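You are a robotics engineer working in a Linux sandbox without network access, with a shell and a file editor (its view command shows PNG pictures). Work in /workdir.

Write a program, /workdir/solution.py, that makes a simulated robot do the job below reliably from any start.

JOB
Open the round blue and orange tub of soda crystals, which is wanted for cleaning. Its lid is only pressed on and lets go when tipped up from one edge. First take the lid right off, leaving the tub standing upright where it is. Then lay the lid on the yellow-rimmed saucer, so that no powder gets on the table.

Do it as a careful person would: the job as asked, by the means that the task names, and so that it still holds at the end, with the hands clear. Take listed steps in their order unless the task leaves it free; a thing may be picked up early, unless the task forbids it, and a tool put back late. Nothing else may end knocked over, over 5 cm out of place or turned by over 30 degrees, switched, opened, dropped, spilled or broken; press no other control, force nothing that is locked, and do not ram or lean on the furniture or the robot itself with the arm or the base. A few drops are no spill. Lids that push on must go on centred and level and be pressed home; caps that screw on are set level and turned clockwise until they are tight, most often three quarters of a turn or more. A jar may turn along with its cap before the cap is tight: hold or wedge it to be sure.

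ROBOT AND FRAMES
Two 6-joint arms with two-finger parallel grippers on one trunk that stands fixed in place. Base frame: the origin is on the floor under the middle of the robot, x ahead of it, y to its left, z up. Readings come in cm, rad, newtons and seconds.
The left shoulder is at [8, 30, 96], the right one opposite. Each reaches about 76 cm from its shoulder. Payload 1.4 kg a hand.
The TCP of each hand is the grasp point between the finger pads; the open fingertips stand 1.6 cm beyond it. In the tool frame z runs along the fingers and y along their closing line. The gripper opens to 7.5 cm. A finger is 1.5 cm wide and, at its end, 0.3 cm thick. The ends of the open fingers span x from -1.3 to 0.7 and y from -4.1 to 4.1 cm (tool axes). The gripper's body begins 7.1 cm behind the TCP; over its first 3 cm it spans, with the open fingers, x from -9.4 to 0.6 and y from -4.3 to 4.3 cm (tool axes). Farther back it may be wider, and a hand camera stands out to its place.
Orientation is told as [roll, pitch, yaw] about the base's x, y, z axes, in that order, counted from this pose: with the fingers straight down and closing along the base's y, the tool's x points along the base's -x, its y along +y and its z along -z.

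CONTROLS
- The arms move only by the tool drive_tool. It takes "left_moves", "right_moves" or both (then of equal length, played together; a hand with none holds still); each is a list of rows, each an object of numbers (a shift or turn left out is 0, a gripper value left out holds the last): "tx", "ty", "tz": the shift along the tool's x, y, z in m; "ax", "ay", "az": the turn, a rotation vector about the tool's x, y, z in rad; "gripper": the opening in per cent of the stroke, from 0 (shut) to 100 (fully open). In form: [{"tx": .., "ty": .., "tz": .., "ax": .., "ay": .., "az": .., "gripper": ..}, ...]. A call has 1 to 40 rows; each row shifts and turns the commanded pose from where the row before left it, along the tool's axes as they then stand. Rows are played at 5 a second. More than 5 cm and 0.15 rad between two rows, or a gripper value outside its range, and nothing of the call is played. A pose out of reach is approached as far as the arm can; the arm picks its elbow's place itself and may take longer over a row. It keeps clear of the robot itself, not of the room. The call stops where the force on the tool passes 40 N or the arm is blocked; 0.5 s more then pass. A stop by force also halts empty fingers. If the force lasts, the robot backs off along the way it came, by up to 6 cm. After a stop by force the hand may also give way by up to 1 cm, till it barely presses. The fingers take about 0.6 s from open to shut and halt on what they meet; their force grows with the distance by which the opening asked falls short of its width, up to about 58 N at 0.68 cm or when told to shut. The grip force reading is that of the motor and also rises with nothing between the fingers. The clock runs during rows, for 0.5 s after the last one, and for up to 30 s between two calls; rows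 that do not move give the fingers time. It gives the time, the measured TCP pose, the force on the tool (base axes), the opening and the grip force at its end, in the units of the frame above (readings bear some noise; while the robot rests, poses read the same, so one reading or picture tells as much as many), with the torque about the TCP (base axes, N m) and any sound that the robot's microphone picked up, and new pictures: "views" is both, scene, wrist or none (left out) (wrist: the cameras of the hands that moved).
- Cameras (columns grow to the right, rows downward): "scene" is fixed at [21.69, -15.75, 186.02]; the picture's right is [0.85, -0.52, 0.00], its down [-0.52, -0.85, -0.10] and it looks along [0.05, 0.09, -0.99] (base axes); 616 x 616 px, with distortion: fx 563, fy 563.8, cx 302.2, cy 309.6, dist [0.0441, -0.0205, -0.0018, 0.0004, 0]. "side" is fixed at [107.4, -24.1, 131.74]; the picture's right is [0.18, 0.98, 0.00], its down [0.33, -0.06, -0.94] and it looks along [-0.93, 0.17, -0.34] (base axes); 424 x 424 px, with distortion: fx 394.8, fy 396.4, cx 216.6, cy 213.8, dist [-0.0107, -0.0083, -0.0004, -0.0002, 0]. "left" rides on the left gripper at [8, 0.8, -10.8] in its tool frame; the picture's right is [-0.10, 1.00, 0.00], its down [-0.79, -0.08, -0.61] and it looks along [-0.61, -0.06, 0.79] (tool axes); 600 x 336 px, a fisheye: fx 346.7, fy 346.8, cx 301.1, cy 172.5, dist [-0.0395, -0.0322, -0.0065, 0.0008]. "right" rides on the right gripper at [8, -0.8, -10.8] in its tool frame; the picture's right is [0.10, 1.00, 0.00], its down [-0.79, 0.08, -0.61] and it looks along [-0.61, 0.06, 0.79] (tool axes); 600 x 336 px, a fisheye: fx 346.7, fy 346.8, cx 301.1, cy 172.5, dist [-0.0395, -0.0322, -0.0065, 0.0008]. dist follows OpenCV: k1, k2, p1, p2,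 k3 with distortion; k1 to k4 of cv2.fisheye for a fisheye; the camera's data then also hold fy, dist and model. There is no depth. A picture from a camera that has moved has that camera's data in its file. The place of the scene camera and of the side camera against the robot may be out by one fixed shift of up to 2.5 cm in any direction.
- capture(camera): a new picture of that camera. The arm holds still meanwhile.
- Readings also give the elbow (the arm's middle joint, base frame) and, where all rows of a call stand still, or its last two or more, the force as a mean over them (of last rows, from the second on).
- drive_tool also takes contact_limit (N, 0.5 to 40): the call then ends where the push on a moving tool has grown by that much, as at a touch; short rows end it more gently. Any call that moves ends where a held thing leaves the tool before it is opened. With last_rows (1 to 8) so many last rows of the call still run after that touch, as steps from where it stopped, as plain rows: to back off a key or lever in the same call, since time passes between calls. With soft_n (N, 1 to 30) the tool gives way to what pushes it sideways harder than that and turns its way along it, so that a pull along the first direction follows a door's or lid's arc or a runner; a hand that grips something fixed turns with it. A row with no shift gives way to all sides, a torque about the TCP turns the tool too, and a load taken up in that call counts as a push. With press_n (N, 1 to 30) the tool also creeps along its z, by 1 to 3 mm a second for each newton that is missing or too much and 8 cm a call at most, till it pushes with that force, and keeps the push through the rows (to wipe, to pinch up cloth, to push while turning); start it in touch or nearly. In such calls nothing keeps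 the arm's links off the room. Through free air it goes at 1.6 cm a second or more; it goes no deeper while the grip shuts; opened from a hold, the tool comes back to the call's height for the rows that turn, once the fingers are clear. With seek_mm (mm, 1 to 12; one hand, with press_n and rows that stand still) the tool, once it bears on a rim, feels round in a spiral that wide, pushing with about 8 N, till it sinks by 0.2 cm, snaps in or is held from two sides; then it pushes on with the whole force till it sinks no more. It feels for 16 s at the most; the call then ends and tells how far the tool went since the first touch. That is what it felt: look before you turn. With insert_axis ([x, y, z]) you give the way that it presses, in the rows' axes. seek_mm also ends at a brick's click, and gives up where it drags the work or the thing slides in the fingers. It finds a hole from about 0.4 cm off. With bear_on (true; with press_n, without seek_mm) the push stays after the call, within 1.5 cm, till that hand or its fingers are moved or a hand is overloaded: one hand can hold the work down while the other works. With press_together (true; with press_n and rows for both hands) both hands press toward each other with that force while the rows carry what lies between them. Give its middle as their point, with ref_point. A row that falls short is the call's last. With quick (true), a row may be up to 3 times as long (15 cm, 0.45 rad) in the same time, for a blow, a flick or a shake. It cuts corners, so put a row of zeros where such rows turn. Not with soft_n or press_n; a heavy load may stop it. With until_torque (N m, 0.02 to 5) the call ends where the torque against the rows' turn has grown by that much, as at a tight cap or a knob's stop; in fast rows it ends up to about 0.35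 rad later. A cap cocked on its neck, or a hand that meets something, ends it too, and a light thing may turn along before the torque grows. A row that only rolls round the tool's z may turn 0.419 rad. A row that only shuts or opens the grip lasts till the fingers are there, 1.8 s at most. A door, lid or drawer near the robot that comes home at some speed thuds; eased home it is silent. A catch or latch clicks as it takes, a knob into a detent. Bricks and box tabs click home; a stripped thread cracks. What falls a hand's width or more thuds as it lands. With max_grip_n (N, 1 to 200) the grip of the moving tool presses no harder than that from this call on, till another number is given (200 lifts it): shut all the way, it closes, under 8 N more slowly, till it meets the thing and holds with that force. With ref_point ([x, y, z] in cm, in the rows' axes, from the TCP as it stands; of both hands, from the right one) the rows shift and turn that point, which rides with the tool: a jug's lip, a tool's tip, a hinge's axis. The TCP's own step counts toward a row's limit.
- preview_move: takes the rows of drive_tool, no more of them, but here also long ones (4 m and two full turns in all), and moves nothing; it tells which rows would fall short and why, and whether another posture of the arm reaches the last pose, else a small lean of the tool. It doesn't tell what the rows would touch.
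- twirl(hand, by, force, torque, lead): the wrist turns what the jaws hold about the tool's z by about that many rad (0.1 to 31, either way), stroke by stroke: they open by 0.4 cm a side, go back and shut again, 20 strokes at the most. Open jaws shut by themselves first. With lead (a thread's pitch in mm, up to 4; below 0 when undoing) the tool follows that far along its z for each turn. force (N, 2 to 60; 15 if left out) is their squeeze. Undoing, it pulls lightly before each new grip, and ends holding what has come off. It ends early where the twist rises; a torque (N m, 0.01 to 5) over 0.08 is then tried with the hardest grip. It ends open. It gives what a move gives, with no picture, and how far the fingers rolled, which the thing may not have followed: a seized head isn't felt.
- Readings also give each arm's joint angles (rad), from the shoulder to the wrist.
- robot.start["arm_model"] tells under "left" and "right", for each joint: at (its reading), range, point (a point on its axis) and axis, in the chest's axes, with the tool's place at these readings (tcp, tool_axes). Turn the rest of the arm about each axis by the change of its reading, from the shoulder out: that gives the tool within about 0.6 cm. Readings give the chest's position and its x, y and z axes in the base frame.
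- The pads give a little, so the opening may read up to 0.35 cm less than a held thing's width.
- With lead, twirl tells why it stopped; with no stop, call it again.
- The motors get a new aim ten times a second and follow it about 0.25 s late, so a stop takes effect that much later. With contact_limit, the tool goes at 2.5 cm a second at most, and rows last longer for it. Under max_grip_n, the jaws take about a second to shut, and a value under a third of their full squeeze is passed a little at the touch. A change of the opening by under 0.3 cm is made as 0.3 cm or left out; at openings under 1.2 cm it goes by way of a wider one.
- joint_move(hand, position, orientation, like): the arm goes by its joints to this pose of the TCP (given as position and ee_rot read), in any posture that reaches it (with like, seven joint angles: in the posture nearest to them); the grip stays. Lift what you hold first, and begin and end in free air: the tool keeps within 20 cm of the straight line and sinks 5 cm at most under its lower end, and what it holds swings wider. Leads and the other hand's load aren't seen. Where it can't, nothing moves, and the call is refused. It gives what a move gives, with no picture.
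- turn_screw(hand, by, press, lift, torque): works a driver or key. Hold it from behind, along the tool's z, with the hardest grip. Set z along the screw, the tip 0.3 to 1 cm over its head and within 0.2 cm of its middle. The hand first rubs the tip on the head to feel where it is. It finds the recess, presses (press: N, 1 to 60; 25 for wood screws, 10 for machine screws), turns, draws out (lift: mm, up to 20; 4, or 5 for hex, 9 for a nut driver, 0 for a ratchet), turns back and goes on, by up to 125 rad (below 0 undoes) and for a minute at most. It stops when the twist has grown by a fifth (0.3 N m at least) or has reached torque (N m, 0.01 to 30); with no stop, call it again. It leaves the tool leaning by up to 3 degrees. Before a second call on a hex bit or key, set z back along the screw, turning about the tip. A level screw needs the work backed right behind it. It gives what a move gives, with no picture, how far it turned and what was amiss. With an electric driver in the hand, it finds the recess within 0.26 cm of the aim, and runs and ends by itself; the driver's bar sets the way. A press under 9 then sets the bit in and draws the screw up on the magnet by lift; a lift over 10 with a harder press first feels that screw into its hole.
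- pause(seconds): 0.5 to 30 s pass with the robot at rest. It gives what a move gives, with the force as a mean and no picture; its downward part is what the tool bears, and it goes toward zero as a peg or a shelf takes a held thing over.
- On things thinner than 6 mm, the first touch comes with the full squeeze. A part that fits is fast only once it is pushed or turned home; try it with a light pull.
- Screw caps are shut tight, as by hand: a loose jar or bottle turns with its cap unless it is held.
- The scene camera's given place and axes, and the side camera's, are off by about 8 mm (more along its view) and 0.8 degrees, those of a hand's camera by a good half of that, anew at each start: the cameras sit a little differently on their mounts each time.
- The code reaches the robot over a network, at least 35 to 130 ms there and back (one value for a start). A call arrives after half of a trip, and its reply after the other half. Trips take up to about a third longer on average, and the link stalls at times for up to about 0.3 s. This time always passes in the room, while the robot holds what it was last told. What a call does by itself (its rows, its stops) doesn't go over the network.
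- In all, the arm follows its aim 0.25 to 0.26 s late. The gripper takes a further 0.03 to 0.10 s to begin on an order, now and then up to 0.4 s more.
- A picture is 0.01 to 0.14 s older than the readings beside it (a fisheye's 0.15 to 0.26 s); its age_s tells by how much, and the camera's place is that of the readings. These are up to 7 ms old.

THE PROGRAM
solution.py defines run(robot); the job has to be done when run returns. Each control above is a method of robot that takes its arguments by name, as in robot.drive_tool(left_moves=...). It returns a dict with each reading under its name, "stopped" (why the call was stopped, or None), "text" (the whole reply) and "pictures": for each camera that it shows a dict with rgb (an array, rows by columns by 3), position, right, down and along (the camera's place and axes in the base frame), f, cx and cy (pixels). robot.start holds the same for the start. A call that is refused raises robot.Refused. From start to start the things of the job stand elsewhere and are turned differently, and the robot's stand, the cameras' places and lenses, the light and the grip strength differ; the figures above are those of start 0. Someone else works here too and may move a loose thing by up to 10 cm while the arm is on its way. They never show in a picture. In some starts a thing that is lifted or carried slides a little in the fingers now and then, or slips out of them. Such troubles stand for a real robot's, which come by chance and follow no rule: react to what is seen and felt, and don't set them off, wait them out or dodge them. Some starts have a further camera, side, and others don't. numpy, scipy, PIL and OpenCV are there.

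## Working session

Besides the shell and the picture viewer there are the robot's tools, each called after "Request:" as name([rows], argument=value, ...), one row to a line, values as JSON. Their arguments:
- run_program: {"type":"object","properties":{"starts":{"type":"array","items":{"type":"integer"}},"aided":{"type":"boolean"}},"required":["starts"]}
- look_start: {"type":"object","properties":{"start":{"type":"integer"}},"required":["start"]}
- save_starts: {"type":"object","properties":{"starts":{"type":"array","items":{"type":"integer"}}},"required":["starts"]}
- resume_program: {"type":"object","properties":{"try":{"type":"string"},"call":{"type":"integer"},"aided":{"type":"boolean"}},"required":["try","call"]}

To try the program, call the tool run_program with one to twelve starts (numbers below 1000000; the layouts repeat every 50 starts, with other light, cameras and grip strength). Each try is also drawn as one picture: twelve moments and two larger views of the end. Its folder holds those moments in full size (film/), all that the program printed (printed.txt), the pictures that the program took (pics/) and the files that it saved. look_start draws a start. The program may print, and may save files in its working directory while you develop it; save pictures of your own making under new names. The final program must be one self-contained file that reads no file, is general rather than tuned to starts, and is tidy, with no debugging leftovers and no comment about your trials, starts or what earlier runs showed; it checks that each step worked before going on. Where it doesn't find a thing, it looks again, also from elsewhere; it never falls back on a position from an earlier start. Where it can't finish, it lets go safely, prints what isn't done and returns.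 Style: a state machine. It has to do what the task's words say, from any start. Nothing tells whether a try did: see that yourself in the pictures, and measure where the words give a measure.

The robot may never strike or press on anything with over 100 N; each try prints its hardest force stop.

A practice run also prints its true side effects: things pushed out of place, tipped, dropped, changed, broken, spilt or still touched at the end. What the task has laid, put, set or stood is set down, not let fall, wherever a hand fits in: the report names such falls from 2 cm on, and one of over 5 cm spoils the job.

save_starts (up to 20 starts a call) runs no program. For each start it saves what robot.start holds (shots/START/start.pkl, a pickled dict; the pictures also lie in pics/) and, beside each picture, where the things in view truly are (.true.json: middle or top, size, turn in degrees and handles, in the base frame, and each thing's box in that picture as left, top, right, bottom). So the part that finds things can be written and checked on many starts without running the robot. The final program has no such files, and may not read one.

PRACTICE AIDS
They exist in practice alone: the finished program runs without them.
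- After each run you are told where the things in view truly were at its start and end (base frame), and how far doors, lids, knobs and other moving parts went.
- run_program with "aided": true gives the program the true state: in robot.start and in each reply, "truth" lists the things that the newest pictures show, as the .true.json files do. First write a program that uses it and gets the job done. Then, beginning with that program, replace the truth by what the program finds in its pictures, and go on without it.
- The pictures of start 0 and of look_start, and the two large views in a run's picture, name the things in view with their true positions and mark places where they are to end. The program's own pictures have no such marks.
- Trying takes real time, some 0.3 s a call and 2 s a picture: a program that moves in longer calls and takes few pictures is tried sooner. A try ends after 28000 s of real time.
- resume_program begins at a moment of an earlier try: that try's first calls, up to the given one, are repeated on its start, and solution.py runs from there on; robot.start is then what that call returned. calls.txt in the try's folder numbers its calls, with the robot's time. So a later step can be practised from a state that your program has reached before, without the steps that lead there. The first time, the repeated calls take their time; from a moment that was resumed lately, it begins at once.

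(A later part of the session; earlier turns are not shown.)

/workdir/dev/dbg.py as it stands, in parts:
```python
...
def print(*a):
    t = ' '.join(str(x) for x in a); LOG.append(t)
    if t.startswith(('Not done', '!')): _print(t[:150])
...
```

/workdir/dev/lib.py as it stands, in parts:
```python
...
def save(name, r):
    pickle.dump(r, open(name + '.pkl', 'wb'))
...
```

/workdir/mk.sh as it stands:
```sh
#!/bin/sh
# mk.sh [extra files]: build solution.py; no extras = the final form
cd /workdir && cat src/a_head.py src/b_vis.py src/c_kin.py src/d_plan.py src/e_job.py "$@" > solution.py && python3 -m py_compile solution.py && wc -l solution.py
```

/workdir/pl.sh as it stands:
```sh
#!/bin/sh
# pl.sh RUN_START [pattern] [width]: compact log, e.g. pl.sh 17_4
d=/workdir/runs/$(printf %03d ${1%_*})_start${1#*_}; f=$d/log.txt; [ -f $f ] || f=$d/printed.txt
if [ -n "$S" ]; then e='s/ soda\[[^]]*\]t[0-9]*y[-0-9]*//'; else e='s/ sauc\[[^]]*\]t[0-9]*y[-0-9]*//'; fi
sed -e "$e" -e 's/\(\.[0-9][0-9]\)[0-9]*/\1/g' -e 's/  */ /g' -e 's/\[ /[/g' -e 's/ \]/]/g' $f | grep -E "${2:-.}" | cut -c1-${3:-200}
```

Request:
run_program(starts=[5000,5001,5002,5003,5004,5005,5006,5007,5008,5009,5010,5011])

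```text
start 5000: the program ran to its end; ended at 121 s after 83 calls; force stops 0; side effects: none; picture: runs/069_start5000/film.png
truly, at the start (base frame, cm): soda crystals tub middle [42.8, -0.7, 94.0], turned -33.0 degrees; lid middle [42.8, -0.7, 99.2], turned -33.0 degrees; saucer middle [39.6, 17.7, 89.5], turned 117.0 degrees; monitor power button middle [40.8, -76.6, 103.6], slid to -0.0 (shut 0.0, open 0.2); round stool seat middle [9.0, -51.0, 64.3], turned to -0.0 degrees (shut -1350.0, open 4050.0); ramekin middle [65.0, -31.8, 90.9], turned -90.0 degrees
truly, at the end (base frame, cm): soda crystals tub middle [43.3, -0.4, 94.0], turned -32.0 degrees; lid middle [39.0, 17.2, 90.7], turned -58.0 degrees; saucer middle [39.8, 18.1, 89.5], turned 117.0 degrees; ramekin middle [65.0, -31.8, 90.9], turned -90.0 degrees
truly, parts that move: monitor power button slides from 0 (shut) to 2 (open) mm: -0 at the start, -0 to -0 on the way, -0 at the end; round stool seat turns from -1350 (shut) to 4050 (open) degrees: -0 at the start, -0 to -0 on the way, -0 at the end

start 5001: the program ran to its end; ended at 123 s after 84 calls; force stops 0; side effects: none; picture: runs/069_start5001/film.png
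truly, at the start (base frame, cm): soda crystals tub middle [47.8, -18.1, 94.0], turned 87.0 degrees; lid middle [47.8, -18.1, 99.2], turned 87.0 degrees; saucer middle [40.7, 16.2, 89.5], turned 47.0 degrees; ramekin middle [53.0, -42.0, 90.9], turned -90.0 degrees; monitor power button middle [40.8, -81.6, 103.6], slid to -0.0 (shut 0.0, open 0.2); round stool seat middle [9.0, -56.0, 64.3], turned to -0.0 degrees (shut -1350.0, open 4050.0)
truly, at the end (base frame, cm): soda crystals tub middle [48.6, -17.9, 94.0], turned 87.0 degrees; lid middle [40.5, 15.1, 90.7], turned 135.0 degrees; saucer middle [40.7, 16.3, 89.5], turned 50.0 degrees; ramekin middle [53.0, -42.0, 90.9], turned -90.0 degrees; monitor power button middle [40.8, -81.6, 103.6], slid to -0.0 (shut 0.0, open 0.2)
truly, parts that move: monitor power button slides from 0 (shut) to 2 (open) mm: -0 at the start, -0 to -0 on the way, -0 at the end; round stool seat turns from -1350 (shut) to 4050 (open) degrees: -0 at the start, -0 to -0 on the way, -0 at the end

start 5002: the program ran to its end; ended at 181 s after 120 calls; force stops 0; side effects: none; picture: runs/069_start5002/film.png
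truly, at the start (base frame, cm): soda crystals tub middle [67.5, -23.2, 94.0], turned -27.0 degrees; lid middle [67.5, -23.2, 99.2], turned -27.0 degrees; saucer middle [58.6, -0.1, 89.5], turned 140.0 degrees; round stool seat middle [14.0, -61.0, 64.3], turned to -0.0 degrees (shut -1350.0, open 4050.0)
truly, at the end (base frame, cm): soda crystals tub middle [67.3, -22.7, 94.0], turned -26.0 degrees; lid middle [59.7, 0.4, 90.7], turned 18.0 degrees; saucer middle [58.8, -0.1, 89.5], turned 141.0 degrees
truly, parts that move: round stool seat turns from -1350 (shut) to 4050 (open) degrees: -0 at the start, -0 to -0 on the way, -0 at the end

start 5003: the program ran to its end; ended at 476 s after 426 calls; force stops 0; side effects: none; picture: runs/069_start5003/film.png
truly, at the start (base frame, cm): soda crystals tub middle [68.9, -20.8, 94.0], turned -126.0 degrees; lid middle [68.9, -20.8, 99.2], turned -126.0 degrees; saucer middle [64.4, -1.7, 89.5], turned -156.0 degrees; round stool seat middle [14.0, -61.0, 64.3], turned to -0.0 degrees (shut -1350.0, open 4050.0)
truly, at the end (base frame, cm): soda crystals tub middle [72.9, -19.8, 94.0], turned -144.0 degrees; lid middle [72.9, -19.8, 99.2], turned -144.0 degrees; saucer middle [64.4, -1.7, 89.5], turned -156.0 degrees
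truly, parts that move: round stool seat turns from -1350 (shut) to 4050 (open) degrees: -0 at the start, -0 to -0 on the way, -0 at the end
Not done: take the lid off the tub and lay it on the saucer (the hands cannot get at the tub from two sides).

start 5004: the program ran to its end; ended at 115 s after 82 calls; force stops 0; side effects: none; picture: runs/069_start5004/film.png
truly, at the start (base frame, cm): soda crystals tub middle [36.4, -20.1, 94.0], turned 156.0 degrees; lid middle [36.4, -20.1, 99.2], turned 156.0 degrees; saucer middle [44.0, -3.9, 89.5], turned -93.0 degrees; ramekin middle [53.8, -42.0, 90.9], turned -90.0 degrees; monitor power button middle [40.8, -81.6, 103.6], slid to -0.0 (shut 0.0, open 0.2); round stool seat middle [9.0, -56.0, 64.3], turned to -0.0 degrees (shut -1350.0, open 4050.0)
truly, at the end (base frame, cm): soda crystals tub middle [36.5, -20.7, 94.0], turned 153.0 degrees; lid middle [43.9, -2.8, 90.8], turned 162.0 degrees; saucer middle [43.9, -4.1, 89.5], turned -97.0 degrees; ramekin middle [53.8, -42.0, 90.9], turned -90.0 degrees
truly, parts that move: monitor power button slides from 0 (shut) to 2 (open) mm: -0 at the start, -0 to -0 on the way, -0 at the end; round stool seat turns from -1350 (shut) to 4050 (open) degrees: -0 at the start, -0 to -0 on the way, -0 at the end

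start 5005: the program ran to its end; ended at 114 s after 78 calls; force stops 0; side effects: none; picture: runs/069_start5005/film.png
truly, at the start (base frame, cm): soda crystals tub middle [46.1, -21.7, 94.0], turned -121.0 degrees; lid middle [46.1, -21.7, 99.2], turned -121.0 degrees; saucer middle [53.1, 19.9, 89.5], turned 148.0 degrees; monitor power button middle [40.8, -76.6, 103.6], slid to -0.0 (shut 0.0, open 0.2); ramekin middle [57.7, -37.0, 90.9], turned -90.0 degrees; round stool seat middle [9.0, -51.0, 64.3], turned to -0.0 degrees (shut -1350.0, open 4050.0)
truly, at the end (base frame, cm): soda crystals tub middle [46.4, -22.1, 94.0], turned -124.0 degrees; lid middle [52.0, 19.4, 90.8], turned -19.0 degrees; saucer middle [53.6, 19.9, 89.5], turned 149.0 degrees; ramekin middle [57.7, -37.0, 90.9], turned -90.0 degrees
truly, parts that move: monitor power button slides from 0 (shut) to 2 (open) mm: -0 at the start, -0 to -0 on the way, -0 at the end; round stool seat turns from -1350 (shut) to 4050 (open) degrees: -0 at the start, -0 to -0 on the way, -0 at the end

start 5006: the program ran to its end; ended at 171 s after 128 calls; force stops 0; side effects: none; picture: runs/069_start5006/film.png
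truly, at the start (base frame, cm): soda crystals tub middle [67.5, 12.7, 94.0], turned 80.0 degrees; lid middle [67.5, 12.7, 99.2], turned 80.0 degrees; saucer middle [67.7, -16.4, 89.5], turned 178.0 degrees; patterned cushion middle [45.0, 51.8, 81.5]; backed stool seat middle [51.6, 45.3, 68.7], turned to -0.0 degrees (shut -1350.0, open 4050.0)
truly, at the end (base frame, cm): soda crystals tub middle [67.4, 12.6, 94.0], turned 78.0 degrees; lid middle [67.1, -16.8, 90.7], turned 89.0 degrees; saucer middle [68.3, -16.2, 89.5], turned 180.0 degrees; patterned cushion middle [45.0, 51.8, 81.5]
truly, parts that move: backed stool seat turns from -1350 (shut) to 4050 (open) degrees: -0 at the start, -0 to -0 on the way, -0 at the end

start 5007: the program ran to its end; ended at 112 s after 77 calls; force stops 0; side effects: none; picture: runs/069_start5007/film.png
truly, at the start (base frame, cm): soda crystals tub middle [51.2, -11.1, 94.0], turned 83.0 degrees; lid middle [51.2, -11.1, 99.2], turned 83.0 degrees; saucer middle [48.0, 12.2, 89.5], turned -131.0 degrees; ramekin middle [66.3, -42.0, 90.9], turned -90.0 degrees; round stool seat middle [14.0, -56.0, 64.3], turned to -0.0 degrees (shut -1350.0, open 4050.0)
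truly, at the end (base frame, cm): soda crystals tub middle [51.8, -10.9, 94.0], turned 84.0 degrees; lid middle [46.8, 11.6, 90.7], turned 43.0 degrees; saucer middle [48.0, 12.2, 89.5], turned -131.0 degrees; ramekin middle [66.3, -42.0, 90.9], turned -90.0 degrees
truly, parts that move: round stool seat turns from -1350 (shut) to 4050 (open) degrees: -0 at the start, -0 to -0 on the way, -0 at the end

start 5008: the program ran to its end; ended at 316 s after 161 calls; force stops 0; side effects: none; picture: runs/069_start5008/film.png
truly, at the start (base frame, cm): soda crystals tub middle [52.5, -17.9, 94.0], turned -50.0 degrees; lid middle [52.5, -17.9, 99.2], turned -50.0 degrees; saucer middle [38.8, 21.9, 89.5], turned -80.0 degrees; monitor power button middle [40.8, -76.6, 103.6], slid to -0.0 (shut 0.0, open 0.2); round stool seat middle [9.0, -51.0, 64.3], turned to -0.0 degrees (shut -1350.0, open 4050.0)
truly, at the end (base frame, cm): soda crystals tub middle [57.1, -18.6, 94.0], turned -50.0 degrees; lid middle [60.4, -18.9, 99.5], turned -52.0 degrees; saucer middle [38.8, 21.9, 89.5], turned -80.0 degrees; ramekin middle [65.0, -32.8, 90.9], turned -90.0 degrees
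truly, parts that move: monitor power button slides from 0 (shut) to 2 (open) mm: -0 at the start, -0 to -0 on the way, -0 at the end; round stool seat turns from -1350 (shut) to 4050 (open) degrees: -0 at the start, -0 to -0 on the way, -0 at the end
Not done: take the lid off the tub and lay it on the saucer (the tub and its lid are not where they were).

start 5009: the program ran to its end; ended at 152 s after 112 calls; force stops 0; side effects: none; picture: runs/069_start5009/film.png
truly, at the start (base frame, cm): soda crystals tub middle [53.3, -12.0, 94.0], turned 154.0 degrees; lid middle [53.3, -12.0, 99.2], turned 154.0 degrees; saucer middle [41.7, 7.6, 89.5], turned -49.0 degrees; monitor power button middle [40.8, -81.6, 103.6], slid to -0.0 (shut 0.0, open 0.2); ramekin middle [65.0, -45.7, 90.9], turned -90.0 degrees; round stool seat middle [9.0, -56.0, 64.3], turned to -0.0 degrees (shut -1350.0, open 4050.0)
truly, at the end (base frame, cm): soda crystals tub middle [54.2, -11.7, 94.0], turned 153.0 degrees; lid middle [41.2, 7.1, 90.8], turned 150.0 degrees; saucer middle [42.1, 7.9, 89.5], turned -48.0 degrees; monitor power button middle [40.8, -81.6, 103.6], slid to -0.0 (shut 0.0, open 0.2); ramekin middle [65.0, -45.7, 90.9], turned -90.0 degrees
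truly, parts that move: monitor power button slides from 0 (shut) to 2 (open) mm: -0 at the start, -0 to -0 on the way, -0 at the end; round stool seat turns from -1350 (shut) to 4050 (open) degrees: -0 at the start, -0 to -0 on the way, -0 at the end

start 5010: the program ran to its end; ended at 158 s after 127 calls; force stops 0; side effects: none; picture: runs/069_start5010/film.png
truly, at the start (base frame, cm): soda crystals tub middle [61.1, -14.2, 94.0], turned -15.0 degrees; lid middle [61.1, -14.2, 99.2], turned -15.0 degrees; saucer middle [43.6, 3.0, 89.5], turned -17.0 degrees; monitor power button middle [40.8, -86.6, 103.6], slid to -0.0 (shut 0.0, open 0.2); ramekin middle [65.0, -43.9, 90.9], turned -90.0 degrees; round stool seat middle [9.0, -61.0, 64.3], turned to -0.0 degrees (shut -1350.0, open 4050.0)
truly, at the end (base frame, cm): soda crystals tub middle [61.4, -14.1, 94.0], turned -14.0 degrees; lid middle [43.3, 4.3, 90.8], turned -11.0 degrees; saucer middle [43.6, 2.8, 89.5], turned -20.0 degrees; ramekin middle [65.0, -43.9, 90.9], turned -90.0 degrees
truly, parts that move: monitor power button slides from 0 (shut) to 2 (open) mm: -0 at the start, -0 to -0 on the way, -0 at the end; round stool seat turns from -1350 (shut) to 4050 (open) degrees: -0 at the start, -0 to -0 on the way, -0 at the end

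start 5011: the program ran to its end; ended at 132 s after 89 calls; force stops 0; side effects: none; picture: runs/069_start5011/film.png
truly, at the start (base frame, cm): soda crystals tub middle [64.7, -3.2, 94.0], turned 8.0 degrees; lid middle [64.7, -3.2, 99.2], turned 8.0 degrees; saucer middle [60.7, 25.0, 89.5], turned -3.0 degrees; monitor power button middle [40.8, -76.6, 103.6], slid to -0.0 (shut 0.0, open 0.2); round stool seat middle [9.0, -51.0, 64.3], turned to -0.0 degrees (shut -1350.0, open 4050.0)
truly, at the end (base frame, cm): soda crystals tub middle [65.1, -3.7, 94.0], turned 4.0 degrees; lid middle [59.5, 25.7, 90.7], turned 29.0 degrees; saucer middle [60.6, 25.2, 89.5], turned -4.0 degrees
truly, parts that move: monitor power button slides from 0 (shut) to 2 (open) mm: -0 at the start, -0 to -0 on the way, -0 at the end; round stool seat turns from -1350 (shut) to 4050 (open) degrees: -0 at the start, -0 to -0 on the way, -0 at the end
```

View /workdir/runs/069_start5003/film.png

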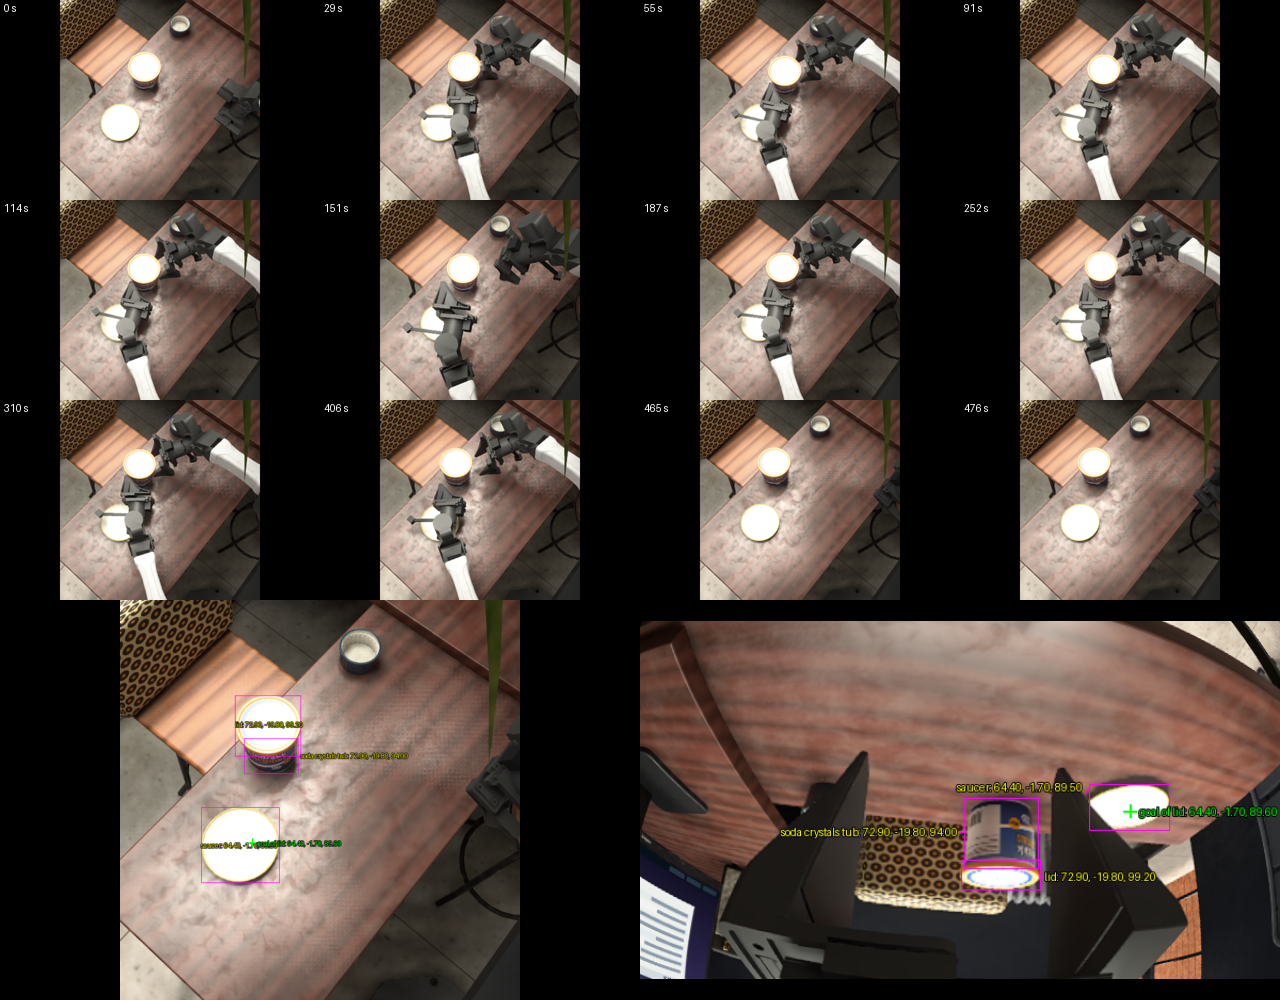

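View /workdir/runs/069_start5008/film.png

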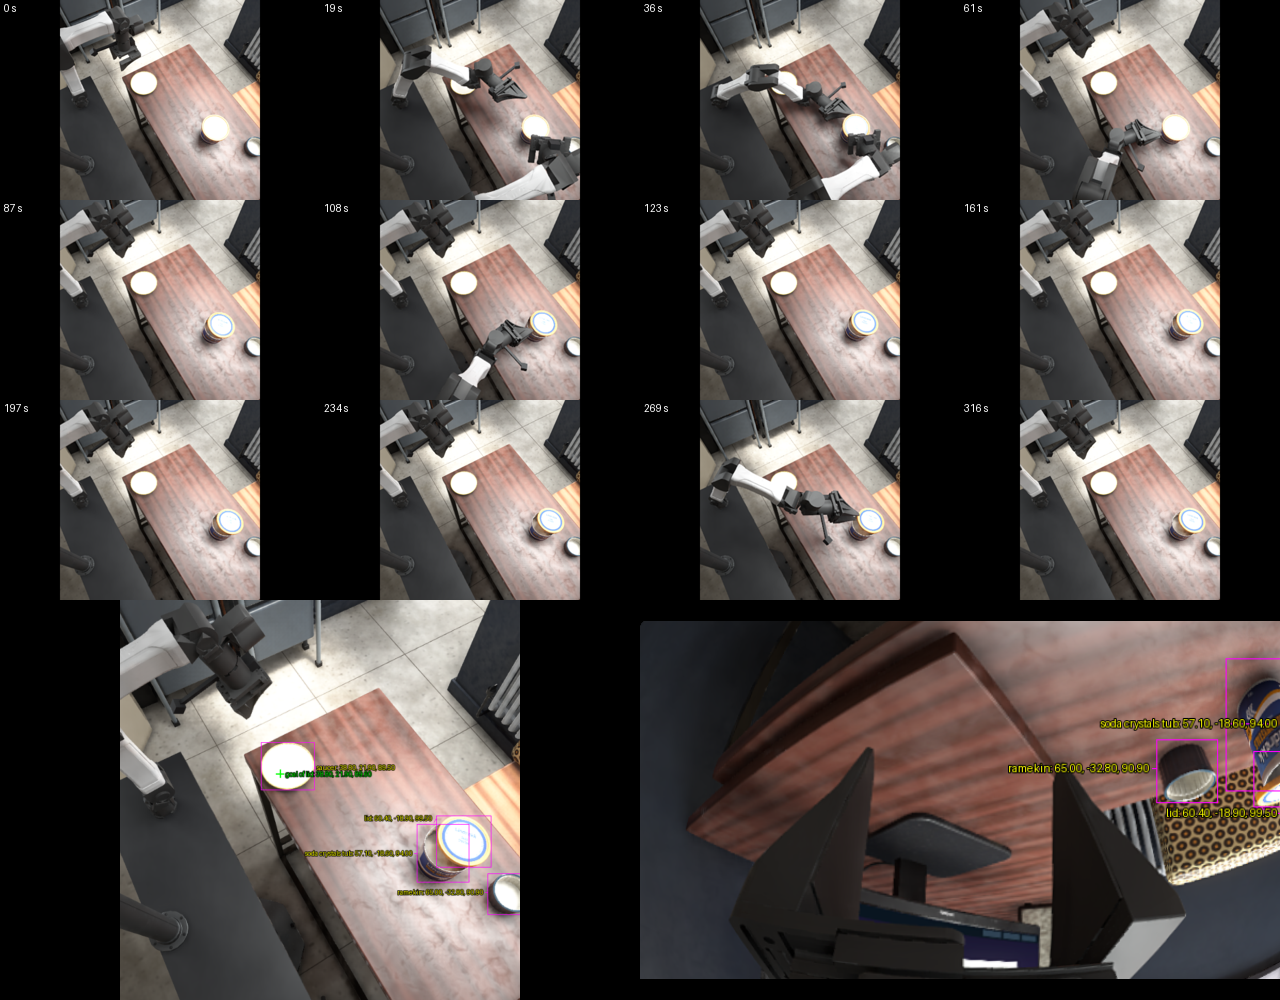

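```bash
cd /workdir; ls runs/069_start5008 runs/069_start5008/pics | head -90 | tr '\n' ' '; echo; awk '{printf "%s:%s:%s ", $1,$2,substr($4,1,3)}' runs/069_start5008/calls.txt
```

```text
runs/069_start5008: calls.txt film film.png pics printed.txt solution.py  runs/069_start5008/pics: 000_left.json 000_left.png 000_right.json 000_right.png 000_scene.json 000_scene.png 000_side.json 000_side.png 005_scene.json 005_scene.png 008_left.json 008_left.png 009_right.json 009_right.png 012_left.json 012_left.png 013_right.json 013_right.png 015_left.json 015_left.png 019_right.json 019_right.png 029_left.json 029_left.png 032_left.json 032_left.png 040_scene.json 040_scene.png 043_right.json 043_right.png 045_right.json 045_right.png 048_right.json 048_right.png 049_right.json 049_right.png 055_right.json 055_right.png 057_right.json 057_right.png 071_scene.json 071_scene.png 074_right.json 074_right.png 076_right.json 076_right.png 078_right.json 078_right.png 095_scene.json 095_scene.png 097_right.json 097_right.png 100_right.json 100_right.png 102_right.json 102_right.png 118_scene.json 118_scene.png 120_right.json 120_right.png 123_right.json 123_right.png 125_right.json 125_right.png 126_right.json 126_right.png 138_scene.json 138_scene.png 140_right.json 140_right.png 143_right.json 143_right.png 145_right.json 145_right.png 146_right.json 146_right.png 154_scene.json 154_scene.png 156_right.json 156_right.png 158_left.json 
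1:3.7:dri 2:4.5:joi 3:5.3:joi 4:5.4:cap 5:12.7:dri 6:12.8:cap 7:14.7:cap 8:18.8:dri 9:18.9:cap 10:19.8:cap 11:23.3:dri 12:23.4:cap 13:24.6:dri 14:25.6:dri 15:25.7:cap 16:27.7:dri 17:29.1:dri 18:30.5:dri 19:31.3:dri 20:32.1:dri 21:33.1:dri 22:34.0:dri 23:34.8:dri 24:34.9:cap 25:36.2:dri 26:36.3:cap 27:37.2:dri 28:39.4:dri 29:41.1:dri 30:48.0:dri 31:48.8:joi 32:49.6:joi 33:49.7:cap 34:55.5:dri 35:55.6:cap 36:57.6:dri 37:57.7:cap 38:60.8:dri 39:60.9:cap 40:61.2:cap 41:62.4:dri 42:63.6:dri 43:65.0:dri 44:67.2:dri 45:67.3:cap 46:69.4:dri 47:69.5:cap 48:72.2:dri 49:73.4:dri 50:75.8:dri 51:77.0:dri 52:78.0:dri 53:79.1:dri 54:81.5:dri 55:86.9:dri 56:87.7:joi 57:88.5:joi 58:88.6:cap 59:94.8:dri 60:94.9:cap 61:96.5:dri 62:96.6:cap 63:99.7:dri 64:99.8:cap 65:101.5:dri 66:102.8:dri 67:104.0:dri 68:105.8:dri 69:107.8:dri 70:110.0:dri 71:111.2:dri 72:113.4:dri 73:115.8:dri 74:121.2:dri 75:122.1:joi 76:122.9:joi 77:123.0:cap 78:128.6:dri 79:128.7:cap 80:135.8:dri 81:135.8:cap 82:139.3:dri 83:139.4:cap 84:141.0:dri 85:142.2:dri 86:143.4:dri 87:145.2:dri 88:147.3:dri 89:149.3:dri 90:150.5:dri 91:152.5:dri 92:154.9:dri 93:159.7:dri 94:160.5:joi 95:161.3:joi 96:161.4:cap 97:168.4:dri 98:168.5:cap 99:171.9:dri 100:172.0:cap 101:176.0:dri 102:176.1:cap 103:182.0:cap 104:184.1:dri 105:185.3:dri 106:186.7:dri 107:188.1:dri 108:189.1:dri 109:190.7:dri 110:196.8:dri 111:197.6:joi 112:198.4:joi 113:198.5:cap 114:205.2:dri 115:205.3:cap 116:213.7:dri 117:213.7:cap 118:217.3:dri 119:217.4:cap 120:223.7:cap 121:225.7:dri 122:226.7:dri 123:228.4:dri 124:232.6:dri 125:233.4:joi 126:234.2:joi 127:234.3:cap 128:238.8:dri 129:238.9:cap 130:245.1:dri 131:245.2:cap 132:247.9:dri 133:252.7:dri 134:253.5:joi 135:254.3:joi 136:254.4:cap 137:260.2:dri 138:260.3:cap 139:268.9:dri 140:268.9:cap 141:272.8:dri 142:272.9:cap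 143:278.8:cap 144:280.8:dri 145:282.4:dri 146:287.4:dri 147:288.2:joi 148:289.0:joi 149:289.2:cap 150:294.5:dri 151:294.6:cap 152:297.0:dri 153:297.1:cap 154:300.7:dri 155:300.8:cap 156:306.0:cap 157:307.9:dri 158:309.5:dri 159:314.3:dri 160:315.1:joi 161:315.9:joi 
```

```bash
cd /workdir && ./mk.sh dev/dbg.py && python3 - <<'E'
from PIL import Image, ImageDraw
import json
d='runs/069_start5008/pics/'
names=['045_right','048_right','049_right','055_right','057_right','074_right','078_right','102_right','126_right']
W,H=450,252
im=Image.new('RGB',(W*3,H*3+300))
for i,n in enumerate(names):
    a=Image.open(d+n+'.png').convert('RGB').resize((W,H)); ImageDraw.Draw(a).text((4,4),n,fill=(255,255,0)); im.paste(a,(i%3*W,i//3*H))
for i,n in enumerate(['005_scene','040_scene','071_scene','095_scene','118_scene']):
    a=Image.open(d+n+'.png').convert('RGB'); w,h=a.size
    a=a.crop((int(w*.6),int(h*.45),int(w*1.0),int(h*.85))).resize((270,270)); ImageDraw.Draw(a).text((4,4),n,fill=(255,255,0)); im.paste(a,(i*270,H*3))
im.save('v/a.png')
E
```

```text
1646 solution.py
```

View /workdir/v/a.png

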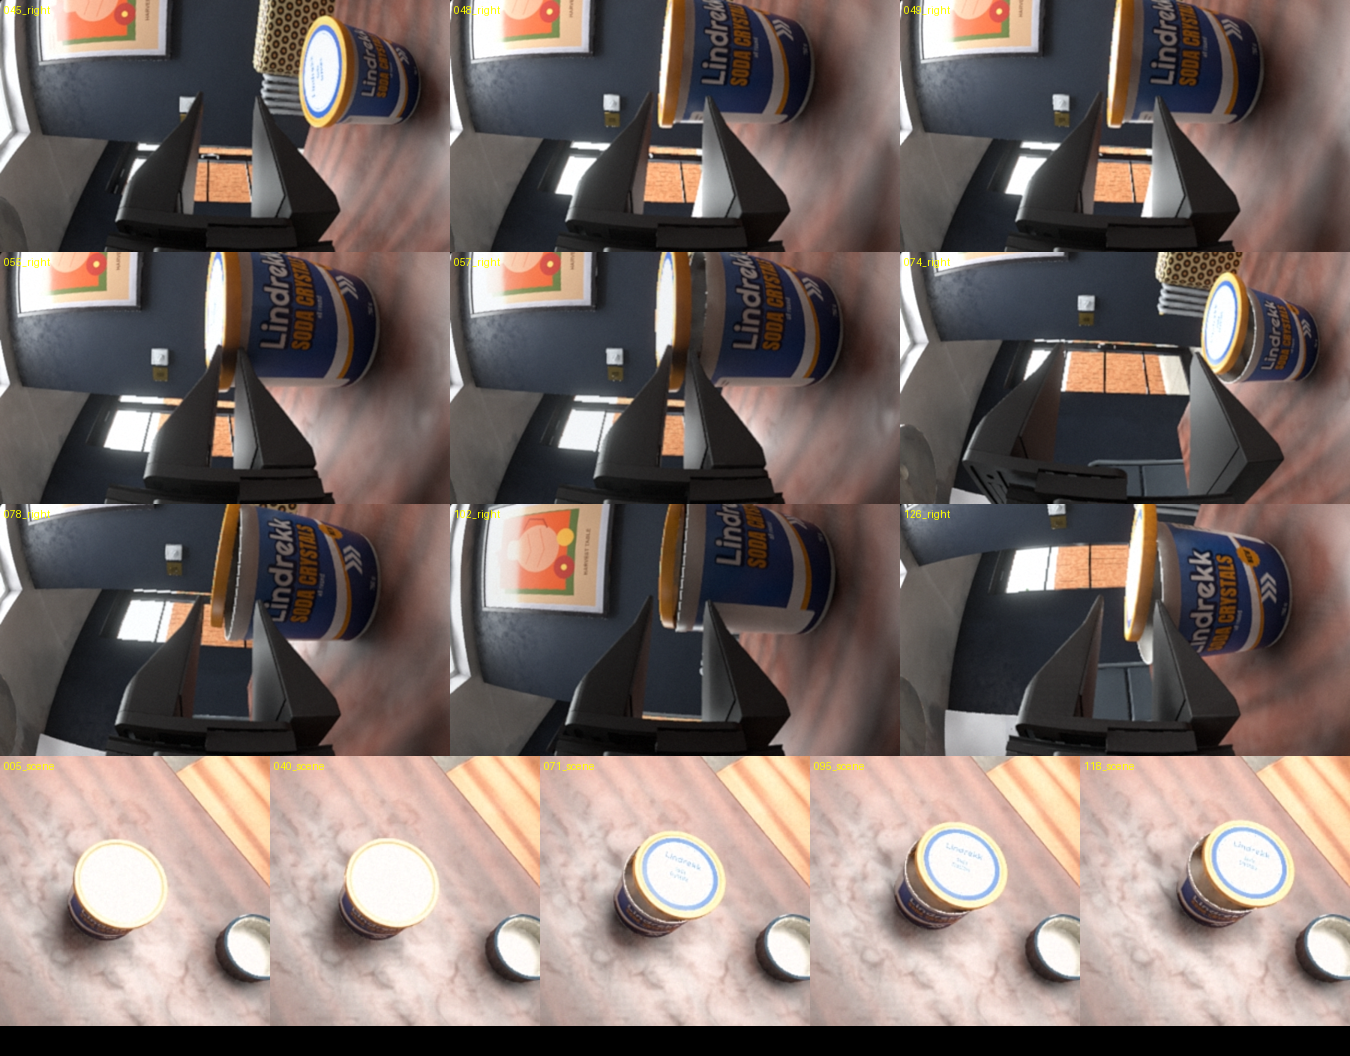

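Request:
run_program(starts=[5003,5008], aided=true)

```text
start 5003: the program ran to its end; ended at 142 s after 106 calls; force stops 0; side effects: none; picture: runs/070_start5003/film.png
truly, at the start (base frame, cm): soda crystals tub middle [68.9, -20.8, 94.0], turned -126.0 degrees; lid middle [68.9, -20.8, 99.2], turned -126.0 degrees; saucer middle [64.4, -1.7, 89.5], turned -156.0 degrees; round stool seat middle [14.0, -61.0, 64.3], turned to -0.0 degrees (shut -1350.0, open 4050.0)
truly, at the end (base frame, cm): soda crystals tub middle [68.9, -19.8, 94.0], turned -123.0 degrees; lid middle [63.1, -2.0, 90.8], turned -96.0 degrees; saucer middle [64.4, -1.8, 89.5], turned -155.0 degrees
truly, parts that move: round stool seat turns from -1350 (shut) to 4050 (open) degrees: -0 at the start, -0 to -0 on the way, -0 at the end
! E Q8+ lid off 1.3 z90.8 t6 n106

start 5008: the program ran to its end; ended at 122 s after 79 calls; force stops 0; side effects: none; picture: runs/070_start5008/film.png
truly, at the start (base frame, cm): soda crystals tub middle [52.5, -17.9, 94.0], turned -50.0 degrees; lid middle [52.5, -17.9, 99.2], turned -50.0 degrees; saucer middle [38.8, 21.9, 89.5], turned -80.0 degrees; monitor power button middle [40.8, -76.6, 103.6], slid to -0.0 (shut 0.0, open 0.2); round stool seat middle [9.0, -51.0, 64.3], turned to -0.0 degrees (shut -1350.0, open 4050.0)
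truly, at the end (base frame, cm): soda crystals tub middle [53.7, -18.0, 94.0], turned -53.0 degrees; lid middle [38.9, 21.2, 90.7], turned 22.0 degrees; saucer middle [39.2, 22.4, 89.5], turned -80.0 degrees; monitor power button middle [40.8, -76.6, 103.6], slid to -0.0 (shut 0.0, open 0.2); ramekin middle [65.0, -32.8, 90.9], turned -90.0 degrees
truly, parts that move: monitor power button slides from 0 (shut) to 2 (open) mm: -0 at the start, -0 to -0 on the way, -0 at the end; round stool seat turns from -1350 (shut) to 4050 (open) degrees: -0 at the start, -0 to -0 on the way, -0 at the end
! Q12+ lid off 1.2 z90.7 t5 n79
```

```bash
cd /workdir && python3 - <<'E'
from PIL import Image, ImageDraw
import json,glob,os
calls=[l.split() for l in open('runs/069_start5003/calls.txt')]
print(''.join({'dri':'d','cap':'c','joi':'j'}[c[3][:3]] + ('' if int(c[0])%50 else f'[{c[0]}]') for c in calls))
d='runs/069_start5003/pics/'
fs=sorted(os.path.basename(f)[:-4] for f in glob.glob(d+'*.png'))
print(' '.join(f[:5] for f in fs))
E
./pl.sh 70_5003 . 200 | grep -v "^ fit" | sed -n '/^ease/,/^unclamp/p' | tail -24
```

```text
djjcdccdccdcdcdcdddddddddddccdccdcdcdcddddddddcdcd[50]cdddddddcddddcdcdcdddddddddddddcdcdcdddddddcddcccd[100]cdddddddddddddddddddddjjcdccdccdcdccdcdddcdcdcdddd[150]ddcddccdcddddddddcdcdcddddddcddddccddddddcdcdcdddd[200]ddddddddjjcdccdccdcdccdddcdddddcdcdcdddddddcddccdc[250]dddddddcdcdcddddcddddcdddddddcdcdcddddddddddjjcdcc[300]dccdcdcdcdcddddddddddcdcdcddddcddddcdddddddddddddd[350]dddcdcdcddddddcddddcddddcddddcdddddddddddddcdcdcdd[400]dddddddddjjdjjcdjjcdjjcdjj
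000_l 000_r 000_s 000_s 005_s 008_l 009_r 012_l 013_r 015_l 018_r 020_r 035_l 036_r 038_l 039_r 042_l 044_r 046_r 056_l 059_l 061_l 070_l 076_l 078_r 081_r 097_l 099_l 102_l 111_l 115_l 116_l 117_r 119_r 148_s 150_l 151_r 154_l 155_r 157_l 160_l 161_r 163_r 167_l 169_l 171_l 179_l 183_l 184_r 186_r 196_l 198_l 200_l 208_l 213_l 214_r 222_l 224_l 226_l 243_s 245_l 246_r 248_l 249_r 252_l 254_l 255_r 259_r 265_l 267_l 270_l 278_l 281_l 282_r 284_r 293_l 295_l 297_l 302_l 308_r 316_l 318_l 320_l 335_s 337_l 338_r 340_l 341_r 343_l 345_r 347_r 350_r 361_l 363_l 365_l 371_l 376_r 395_l 397_l 399_l 407_l 412_l 417_r 422_r 437_l 439_l 441_l 459_s 463_s 467_s
 #37 cap left soda[68.2,-19.5,94.0]t0y-120 lid[68.2,-19.5,99.2]t0y-120
 locate [68.74 -20.22 99.22]
 #38 t51 | l [69.97 -12.83 96.91] e[0.09 0.25 0.79] w0.40 F[-11 6 2] m0.19 soda[68.2,-19.5,94.0]t0y-120 lid[68.2,-19.5,99.2]t0y-120
 #39 cap right soda[68.2,-19.5,94.0]t0y-120 lid[68.2,-19.5,99.2]t0y-120
 locate [68.86 -19.33 99.5]
 #40 t53 | r [65.34 -24.25 95.88] e[-0.06 -0.2 0.57] w7.49 F[-8 1 -1] m0.17 soda[68.2,-19.5,94.0]t0y-120 lid[68.2,-19.5,99.2]t0y-120
 #41 cap right soda[68.2,-19.5,94.0]t0y-120 lid[68.2,-19.5,99.2]t0y-120
 locate [68.82 -19.05 99.49]
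 #42 t54 | l [69.88 -13.67 96.87] e[0.11 0.26 0.69] w0.40 F[-7 4 1] m0.15 | r [66.06 -23.13 95.91] e[-0.05 -0.08 0.52] w7.49 F[-7 0 0] m0.13 soda[68.2,-19.5,94.0]t0y-120 lid[68.2,-19.5,99.2]t0y-120
 #43 t56 | l [70. -14.14 97.08] e[0.34 0.67 0.86] w0.40 F[-2 3 2] m0.10 | r [66.24 -22.7 95.7] e[-0.1 -0.39 0.46] w7.49 F[2 -1 2] m0.11 soda[68.3,-19.5,94.0]t0y-121 lid[68.3,-19.5,99.2]t0y-121
 #44 t56 | l [69.86 -14.3 97.11] e[1.67 2.37 0.87] w0.40 F[-1 5 0] m0.10 | r [66.23 -22.54 95.32] e[0.37 -1.94 0.43] w7.49 F[7 -5 3] m0.11 soda[68.3,-19.5,94.0]t0y-121 lid[68.3,-19.5,99.2]t0y-121
 #45 t57 | l [69.86 -14.52 97.09] e[3.19 3.95 0.81] w0.36 F[-13 15 2] m0.09 | r [66.16 -22.43 94.52] e[0.84 -3.51 -0.02] w7.49 F[0 -6 2] m0.09 soda[68.3,-19.6,94.0]t0y-121 lid[68.3,-19.6,99.2]t0y-121
 #46 t58 | l [69.85 -14.56 97.13] e[3.96 4.79 0.85] w0.36 F[-9 12 3] m0.10 | r [66.26 -22.38 94.7] e[0.88 -4.47 -1.22] w7.49 F[6 -9 1] m0.09 soda[68.4,-19.6,94.0]t0y-122 lid[68.4,-19.6,99.2]t0y-122
 #47 t59 | l [69.84 -14.61 97.16] e[4.35 5.18 0.88] w0.36 F[2 8 0] m0.10 | r [66.24 -22.33 94.68] e[0.98 -4.86 -1.31] w7.49 F[8 -9 2] m0.11 soda[68.4,-19.6,94.0]t0y-122 lid[68.4,-19.6,99.2]t0y-122
 SQUEEZE 8.25 [(array([-3., -7., -1.]), 0.91), (array([-0., 8., 2.]), 0.55)]
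pry
 #48 t60 | l [69.9 -14.58 97.53] e[4.39 5.21 -1.92] w0.92 F[0 7 -3] m0.09 soda[68.4,-19.6,94.0]t0y-122 lid[68.4,-19.6,99.2]t0y-122
 #49 cap left soda[68.4,-19.6,94.0]t0y-122 lid[68.4,-19.6,99.2]t0y-122
 #50 t61 | l [69.89 -14.62 97.34] e[4.38 5.17 -2.1] w2.54 F[0 9 -2] m0.09 soda[68.5,-19.7,94.0]t0y-122 lid[68.5,-19.7,99.5]t3y-122
 #51 cap left soda[68.5,-19.7,94.0]t0y-122 lid[68.5,-19.7,99.5]t3y-122
 lid_gap 0.43
 #52 t62 | l [69.74 -14.8 96.48] e[4.25 4.99 0.24] w0.46 F[-6 12 2] m0.09 soda[68.5,-19.7,94.0]t1y-121 lid[68.5,-19.8,99.4]t1y-121
 POPPED True 8.25
unclamp
```

```bash
cd /workdir && python3 - <<'E'
from PIL import Image, ImageDraw
d='runs/069_start5003/pics/'
names=['056','059','061','097','099','102','167','169','171','196','198','200','222','224','226','265','267','270']
W,H=220,220
im=Image.new('RGB',(W*6,H*3+H))
def crop(f):
    a=Image.open(f).convert('RGB'); return a.crop((220,0,440,220))
for i,n in enumerate(names):
    a=crop(d+n+'_left.png'); ImageDraw.Draw(a).text((4,4),n,fill=(255,255,0)); im.paste(a,(i%6*W,i//6*H))
import glob
fs=sorted(glob.glob('runs/070_start5003/pics/0[4-6]*_left.png'))[1:5]
for i,f in enumerate(fs):
    a=crop(f); ImageDraw.Draw(a).text((4,4),'ok '+f[-12:-9],fill=(255,255,0)); im.paste(a,(i*W,3*H))
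im.save('v/a.png')
E
```

```text
(no output)
```

View /workdir/v/a.png

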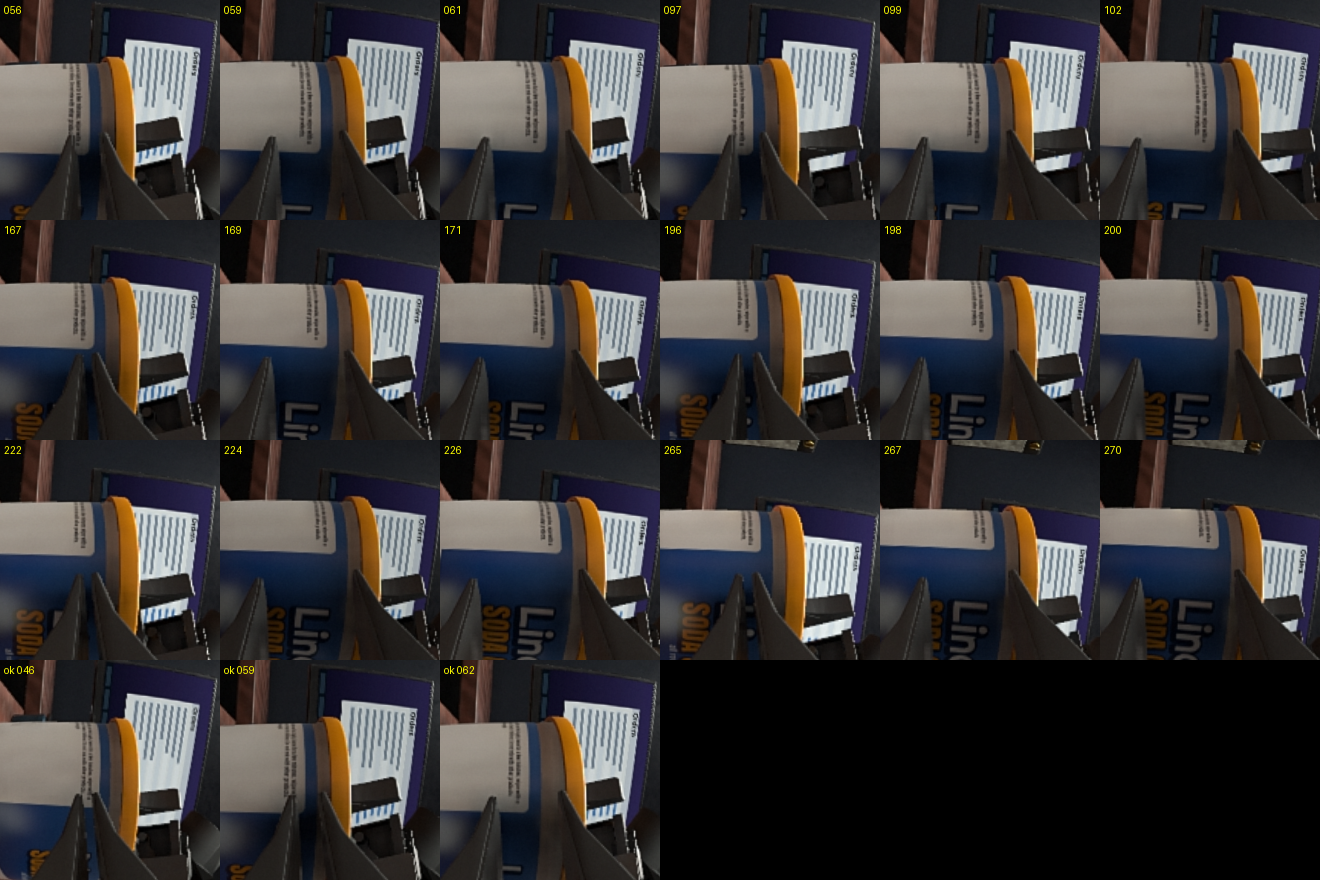

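```bash
cd /workdir; cat dev/t103.py | head -30; python3 dev/t103.py | cut -c1-200 | tail -32; grep -n "class Seating" -A62 src/b_vis.py; cat dev/f_scoop.py
```

```text
import re,glob,numpy as np,sys
np.set_printoptions(precision=2,suppress=True,linewidth=170)
for f in sorted(sum((glob.glob(f'/workdir/runs/{a}*/log.txt') for a in sys.argv[1:]),[])):
    L=open(f).read().split('\n')
    for i,l in enumerate(L):
        if l=='scoop':
            seat=[x for x in L[max(i-60,0):i] if 'seating' in x or 'PLAN' in x][-1].strip()[-60:]
            print(f[14:-8],seat); t0=None; o=''
            for x in L[i+1:]:
                if re.match(r'[a-z!]',x): o+=' -> '+x; break
                m=re.search(r'\| [lr] \[([^\]]*)\].* w([\d.]+).*soda\[([^\]]*)\].* lid\[([^\]]*)\]t(\d+)',x)
                if m:
                    tub,lid=(np.array(m[k].split(','),float) for k in (3,4)); t0=tub if t0 is None else t0
                    o+=f" [{np.linalg.norm((tub-t0)[:2]):.1f} s{np.linalg.norm((lid-tub)[:2]):.1f} t{m[5]}{' w'+m[2] if float(m[2])<2 else ''}]"
            print('    ',o)
309:class Seating:
310-    """How the lid lies on the tub: its shift from its seat, and its axis less the tub's."""
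311-
312-    def __init__(self, shift=(0, 0, 0), slope=(0, 0, 0)):
313-        self.shift, self.slope = np.array(shift, float), np.array(slope, float)
314-        self.offset = np.linalg.norm(level(self.shift))
315-        self.askew = self.offset > ASKEW
316-
317-    @classmethod
318-    def cocked(cls, shift):
319-        """That of a shifted lid: its skirt rests on the tub's rim and droops where it is free."""
320-        slope = 0.09 * np.tanh(4 * np.linalg.norm(shift)) * unit(shift) + 0.02 * shift
321-        return cls(shift + 0.38 * UP, slope)
322-
323-    def overhang(self, ahead):
324-        """How far it is shifted toward a hand that comes this way."""
325-        return -self.shift @ ahead
326-
327-    def recedes(self, ahead):
328-        """Whether it is shifted straight away from such a hand."""
329-        return self.overhang(ahead) < -0.85 * self.offset
330-
331-    def droop(self, ahead):
332-        """How far its edge toward such a hand lies below its middle."""
333-        return -LID_RADIUS * self.slope @ ahead
334-
335-    def outline(self, eye, top, normal):
336-        body = [] if self.askew else body_outline(eye, top - self.shift, normal)
337-        return lid_outline(eye, top, unit(normal + self.slope)) + body
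338-
339-
340-def read_seating(picture, top, normal):
341-    """How a loosened lid lies, as a close look from the side shows it."""
342-    square = Seating(LOOSE_RISE * UP)
343-    if search(picture, square.outline, top, normal, NEAR).share > 0.8:
344-        return square
345-    lid = search(picture, lid_outline, top, normal, NEAR)
346-
347-    def merit(seating):
348-        axis = unit(lid.normal - seating.slope)
349-        fit = fit_outline(picture, seating.outline, lid.top, axis, (6, 3))
350-        return fit.merit() * fit.share
351-
352-    cocked = [Seating.cocked(size * way) for size in (0.2, 0.6, 1.05) for way in spokes(UP, 12)]
353-    return max([square, Seating(), *cocked], key=merit)
354-
355-
356-def lid_rise(picture, body):
357-    """How far the skirt on the camera's side stands above its seat on this tub; nan if unseen."""
358-    rays = spokes(body.normal, 120)
359-    rays = rays[rays @ (picture.position - body.top) > LID_RADIUS + 3]
360-    rises = np.arange(-0.4, 3.0, 0.04)
361-    skirt = body.top + LID_RADIUS * rays[:, None] + np.outer(rises - LID_HEIGHT, body.normal)
362-    pixels = picture.project(skirt)
363-    yellow = sample(picture.channel(YELLOW), pixels)
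364-    yellow *= np.minimum.accumulate(picture.shows(pixels), axis=1)
365-    peak = yellow.max(1)
366-    strong = peak > max(25, 0.5 * peak.max())
367-    lowest = (yellow > 0.55 * peak[:, None]).argmax(1)
368-    return np.median(rises[lowest[strong]]) if strong.sum() > 4 else np.nan
369-
370-
371-def body_shift(picture, top, normal, way):

# injection: the lid is let go above the tub, D cm farther from the hand; the scoop is preferred
import os, re
_V = int(re.search(r'start(\d+)', os.getcwd())[1]) // 50 % 4
_D = (0.0, 0.5, 1.2, 2.5)[_V]; SUM.append(f'D{_D}'); _c = []; _draw = Job.draw; _pw = pinch_ways
def draw(s):
    if _c: return _draw(s)
    _c.append(1); way = s.ways[0]; arm = way.arm
    for tip in (s.seat + 3.0 * UP, s.seat + 3.0 * UP + _D * way.ahead): s.arms.glide(arm, tip, way.axes, 0.7)
    s.arms.grip(arm, 2.6); s.arms.glide(arm, arm.tip - 3.5 * way.ahead, way.axes, 3.5); s.arms.grip(arm, 0.0)
    print('   INJECT drop'); raise Setback('injected slip')
Job.draw = draw
def pinch_ways(arm, side, lid):
    return [(c - 3 if lid.recedes(w.ahead) else c + 5 * (lid.offset > 0), w) for c, w in _pw(arm, side, lid)]
```

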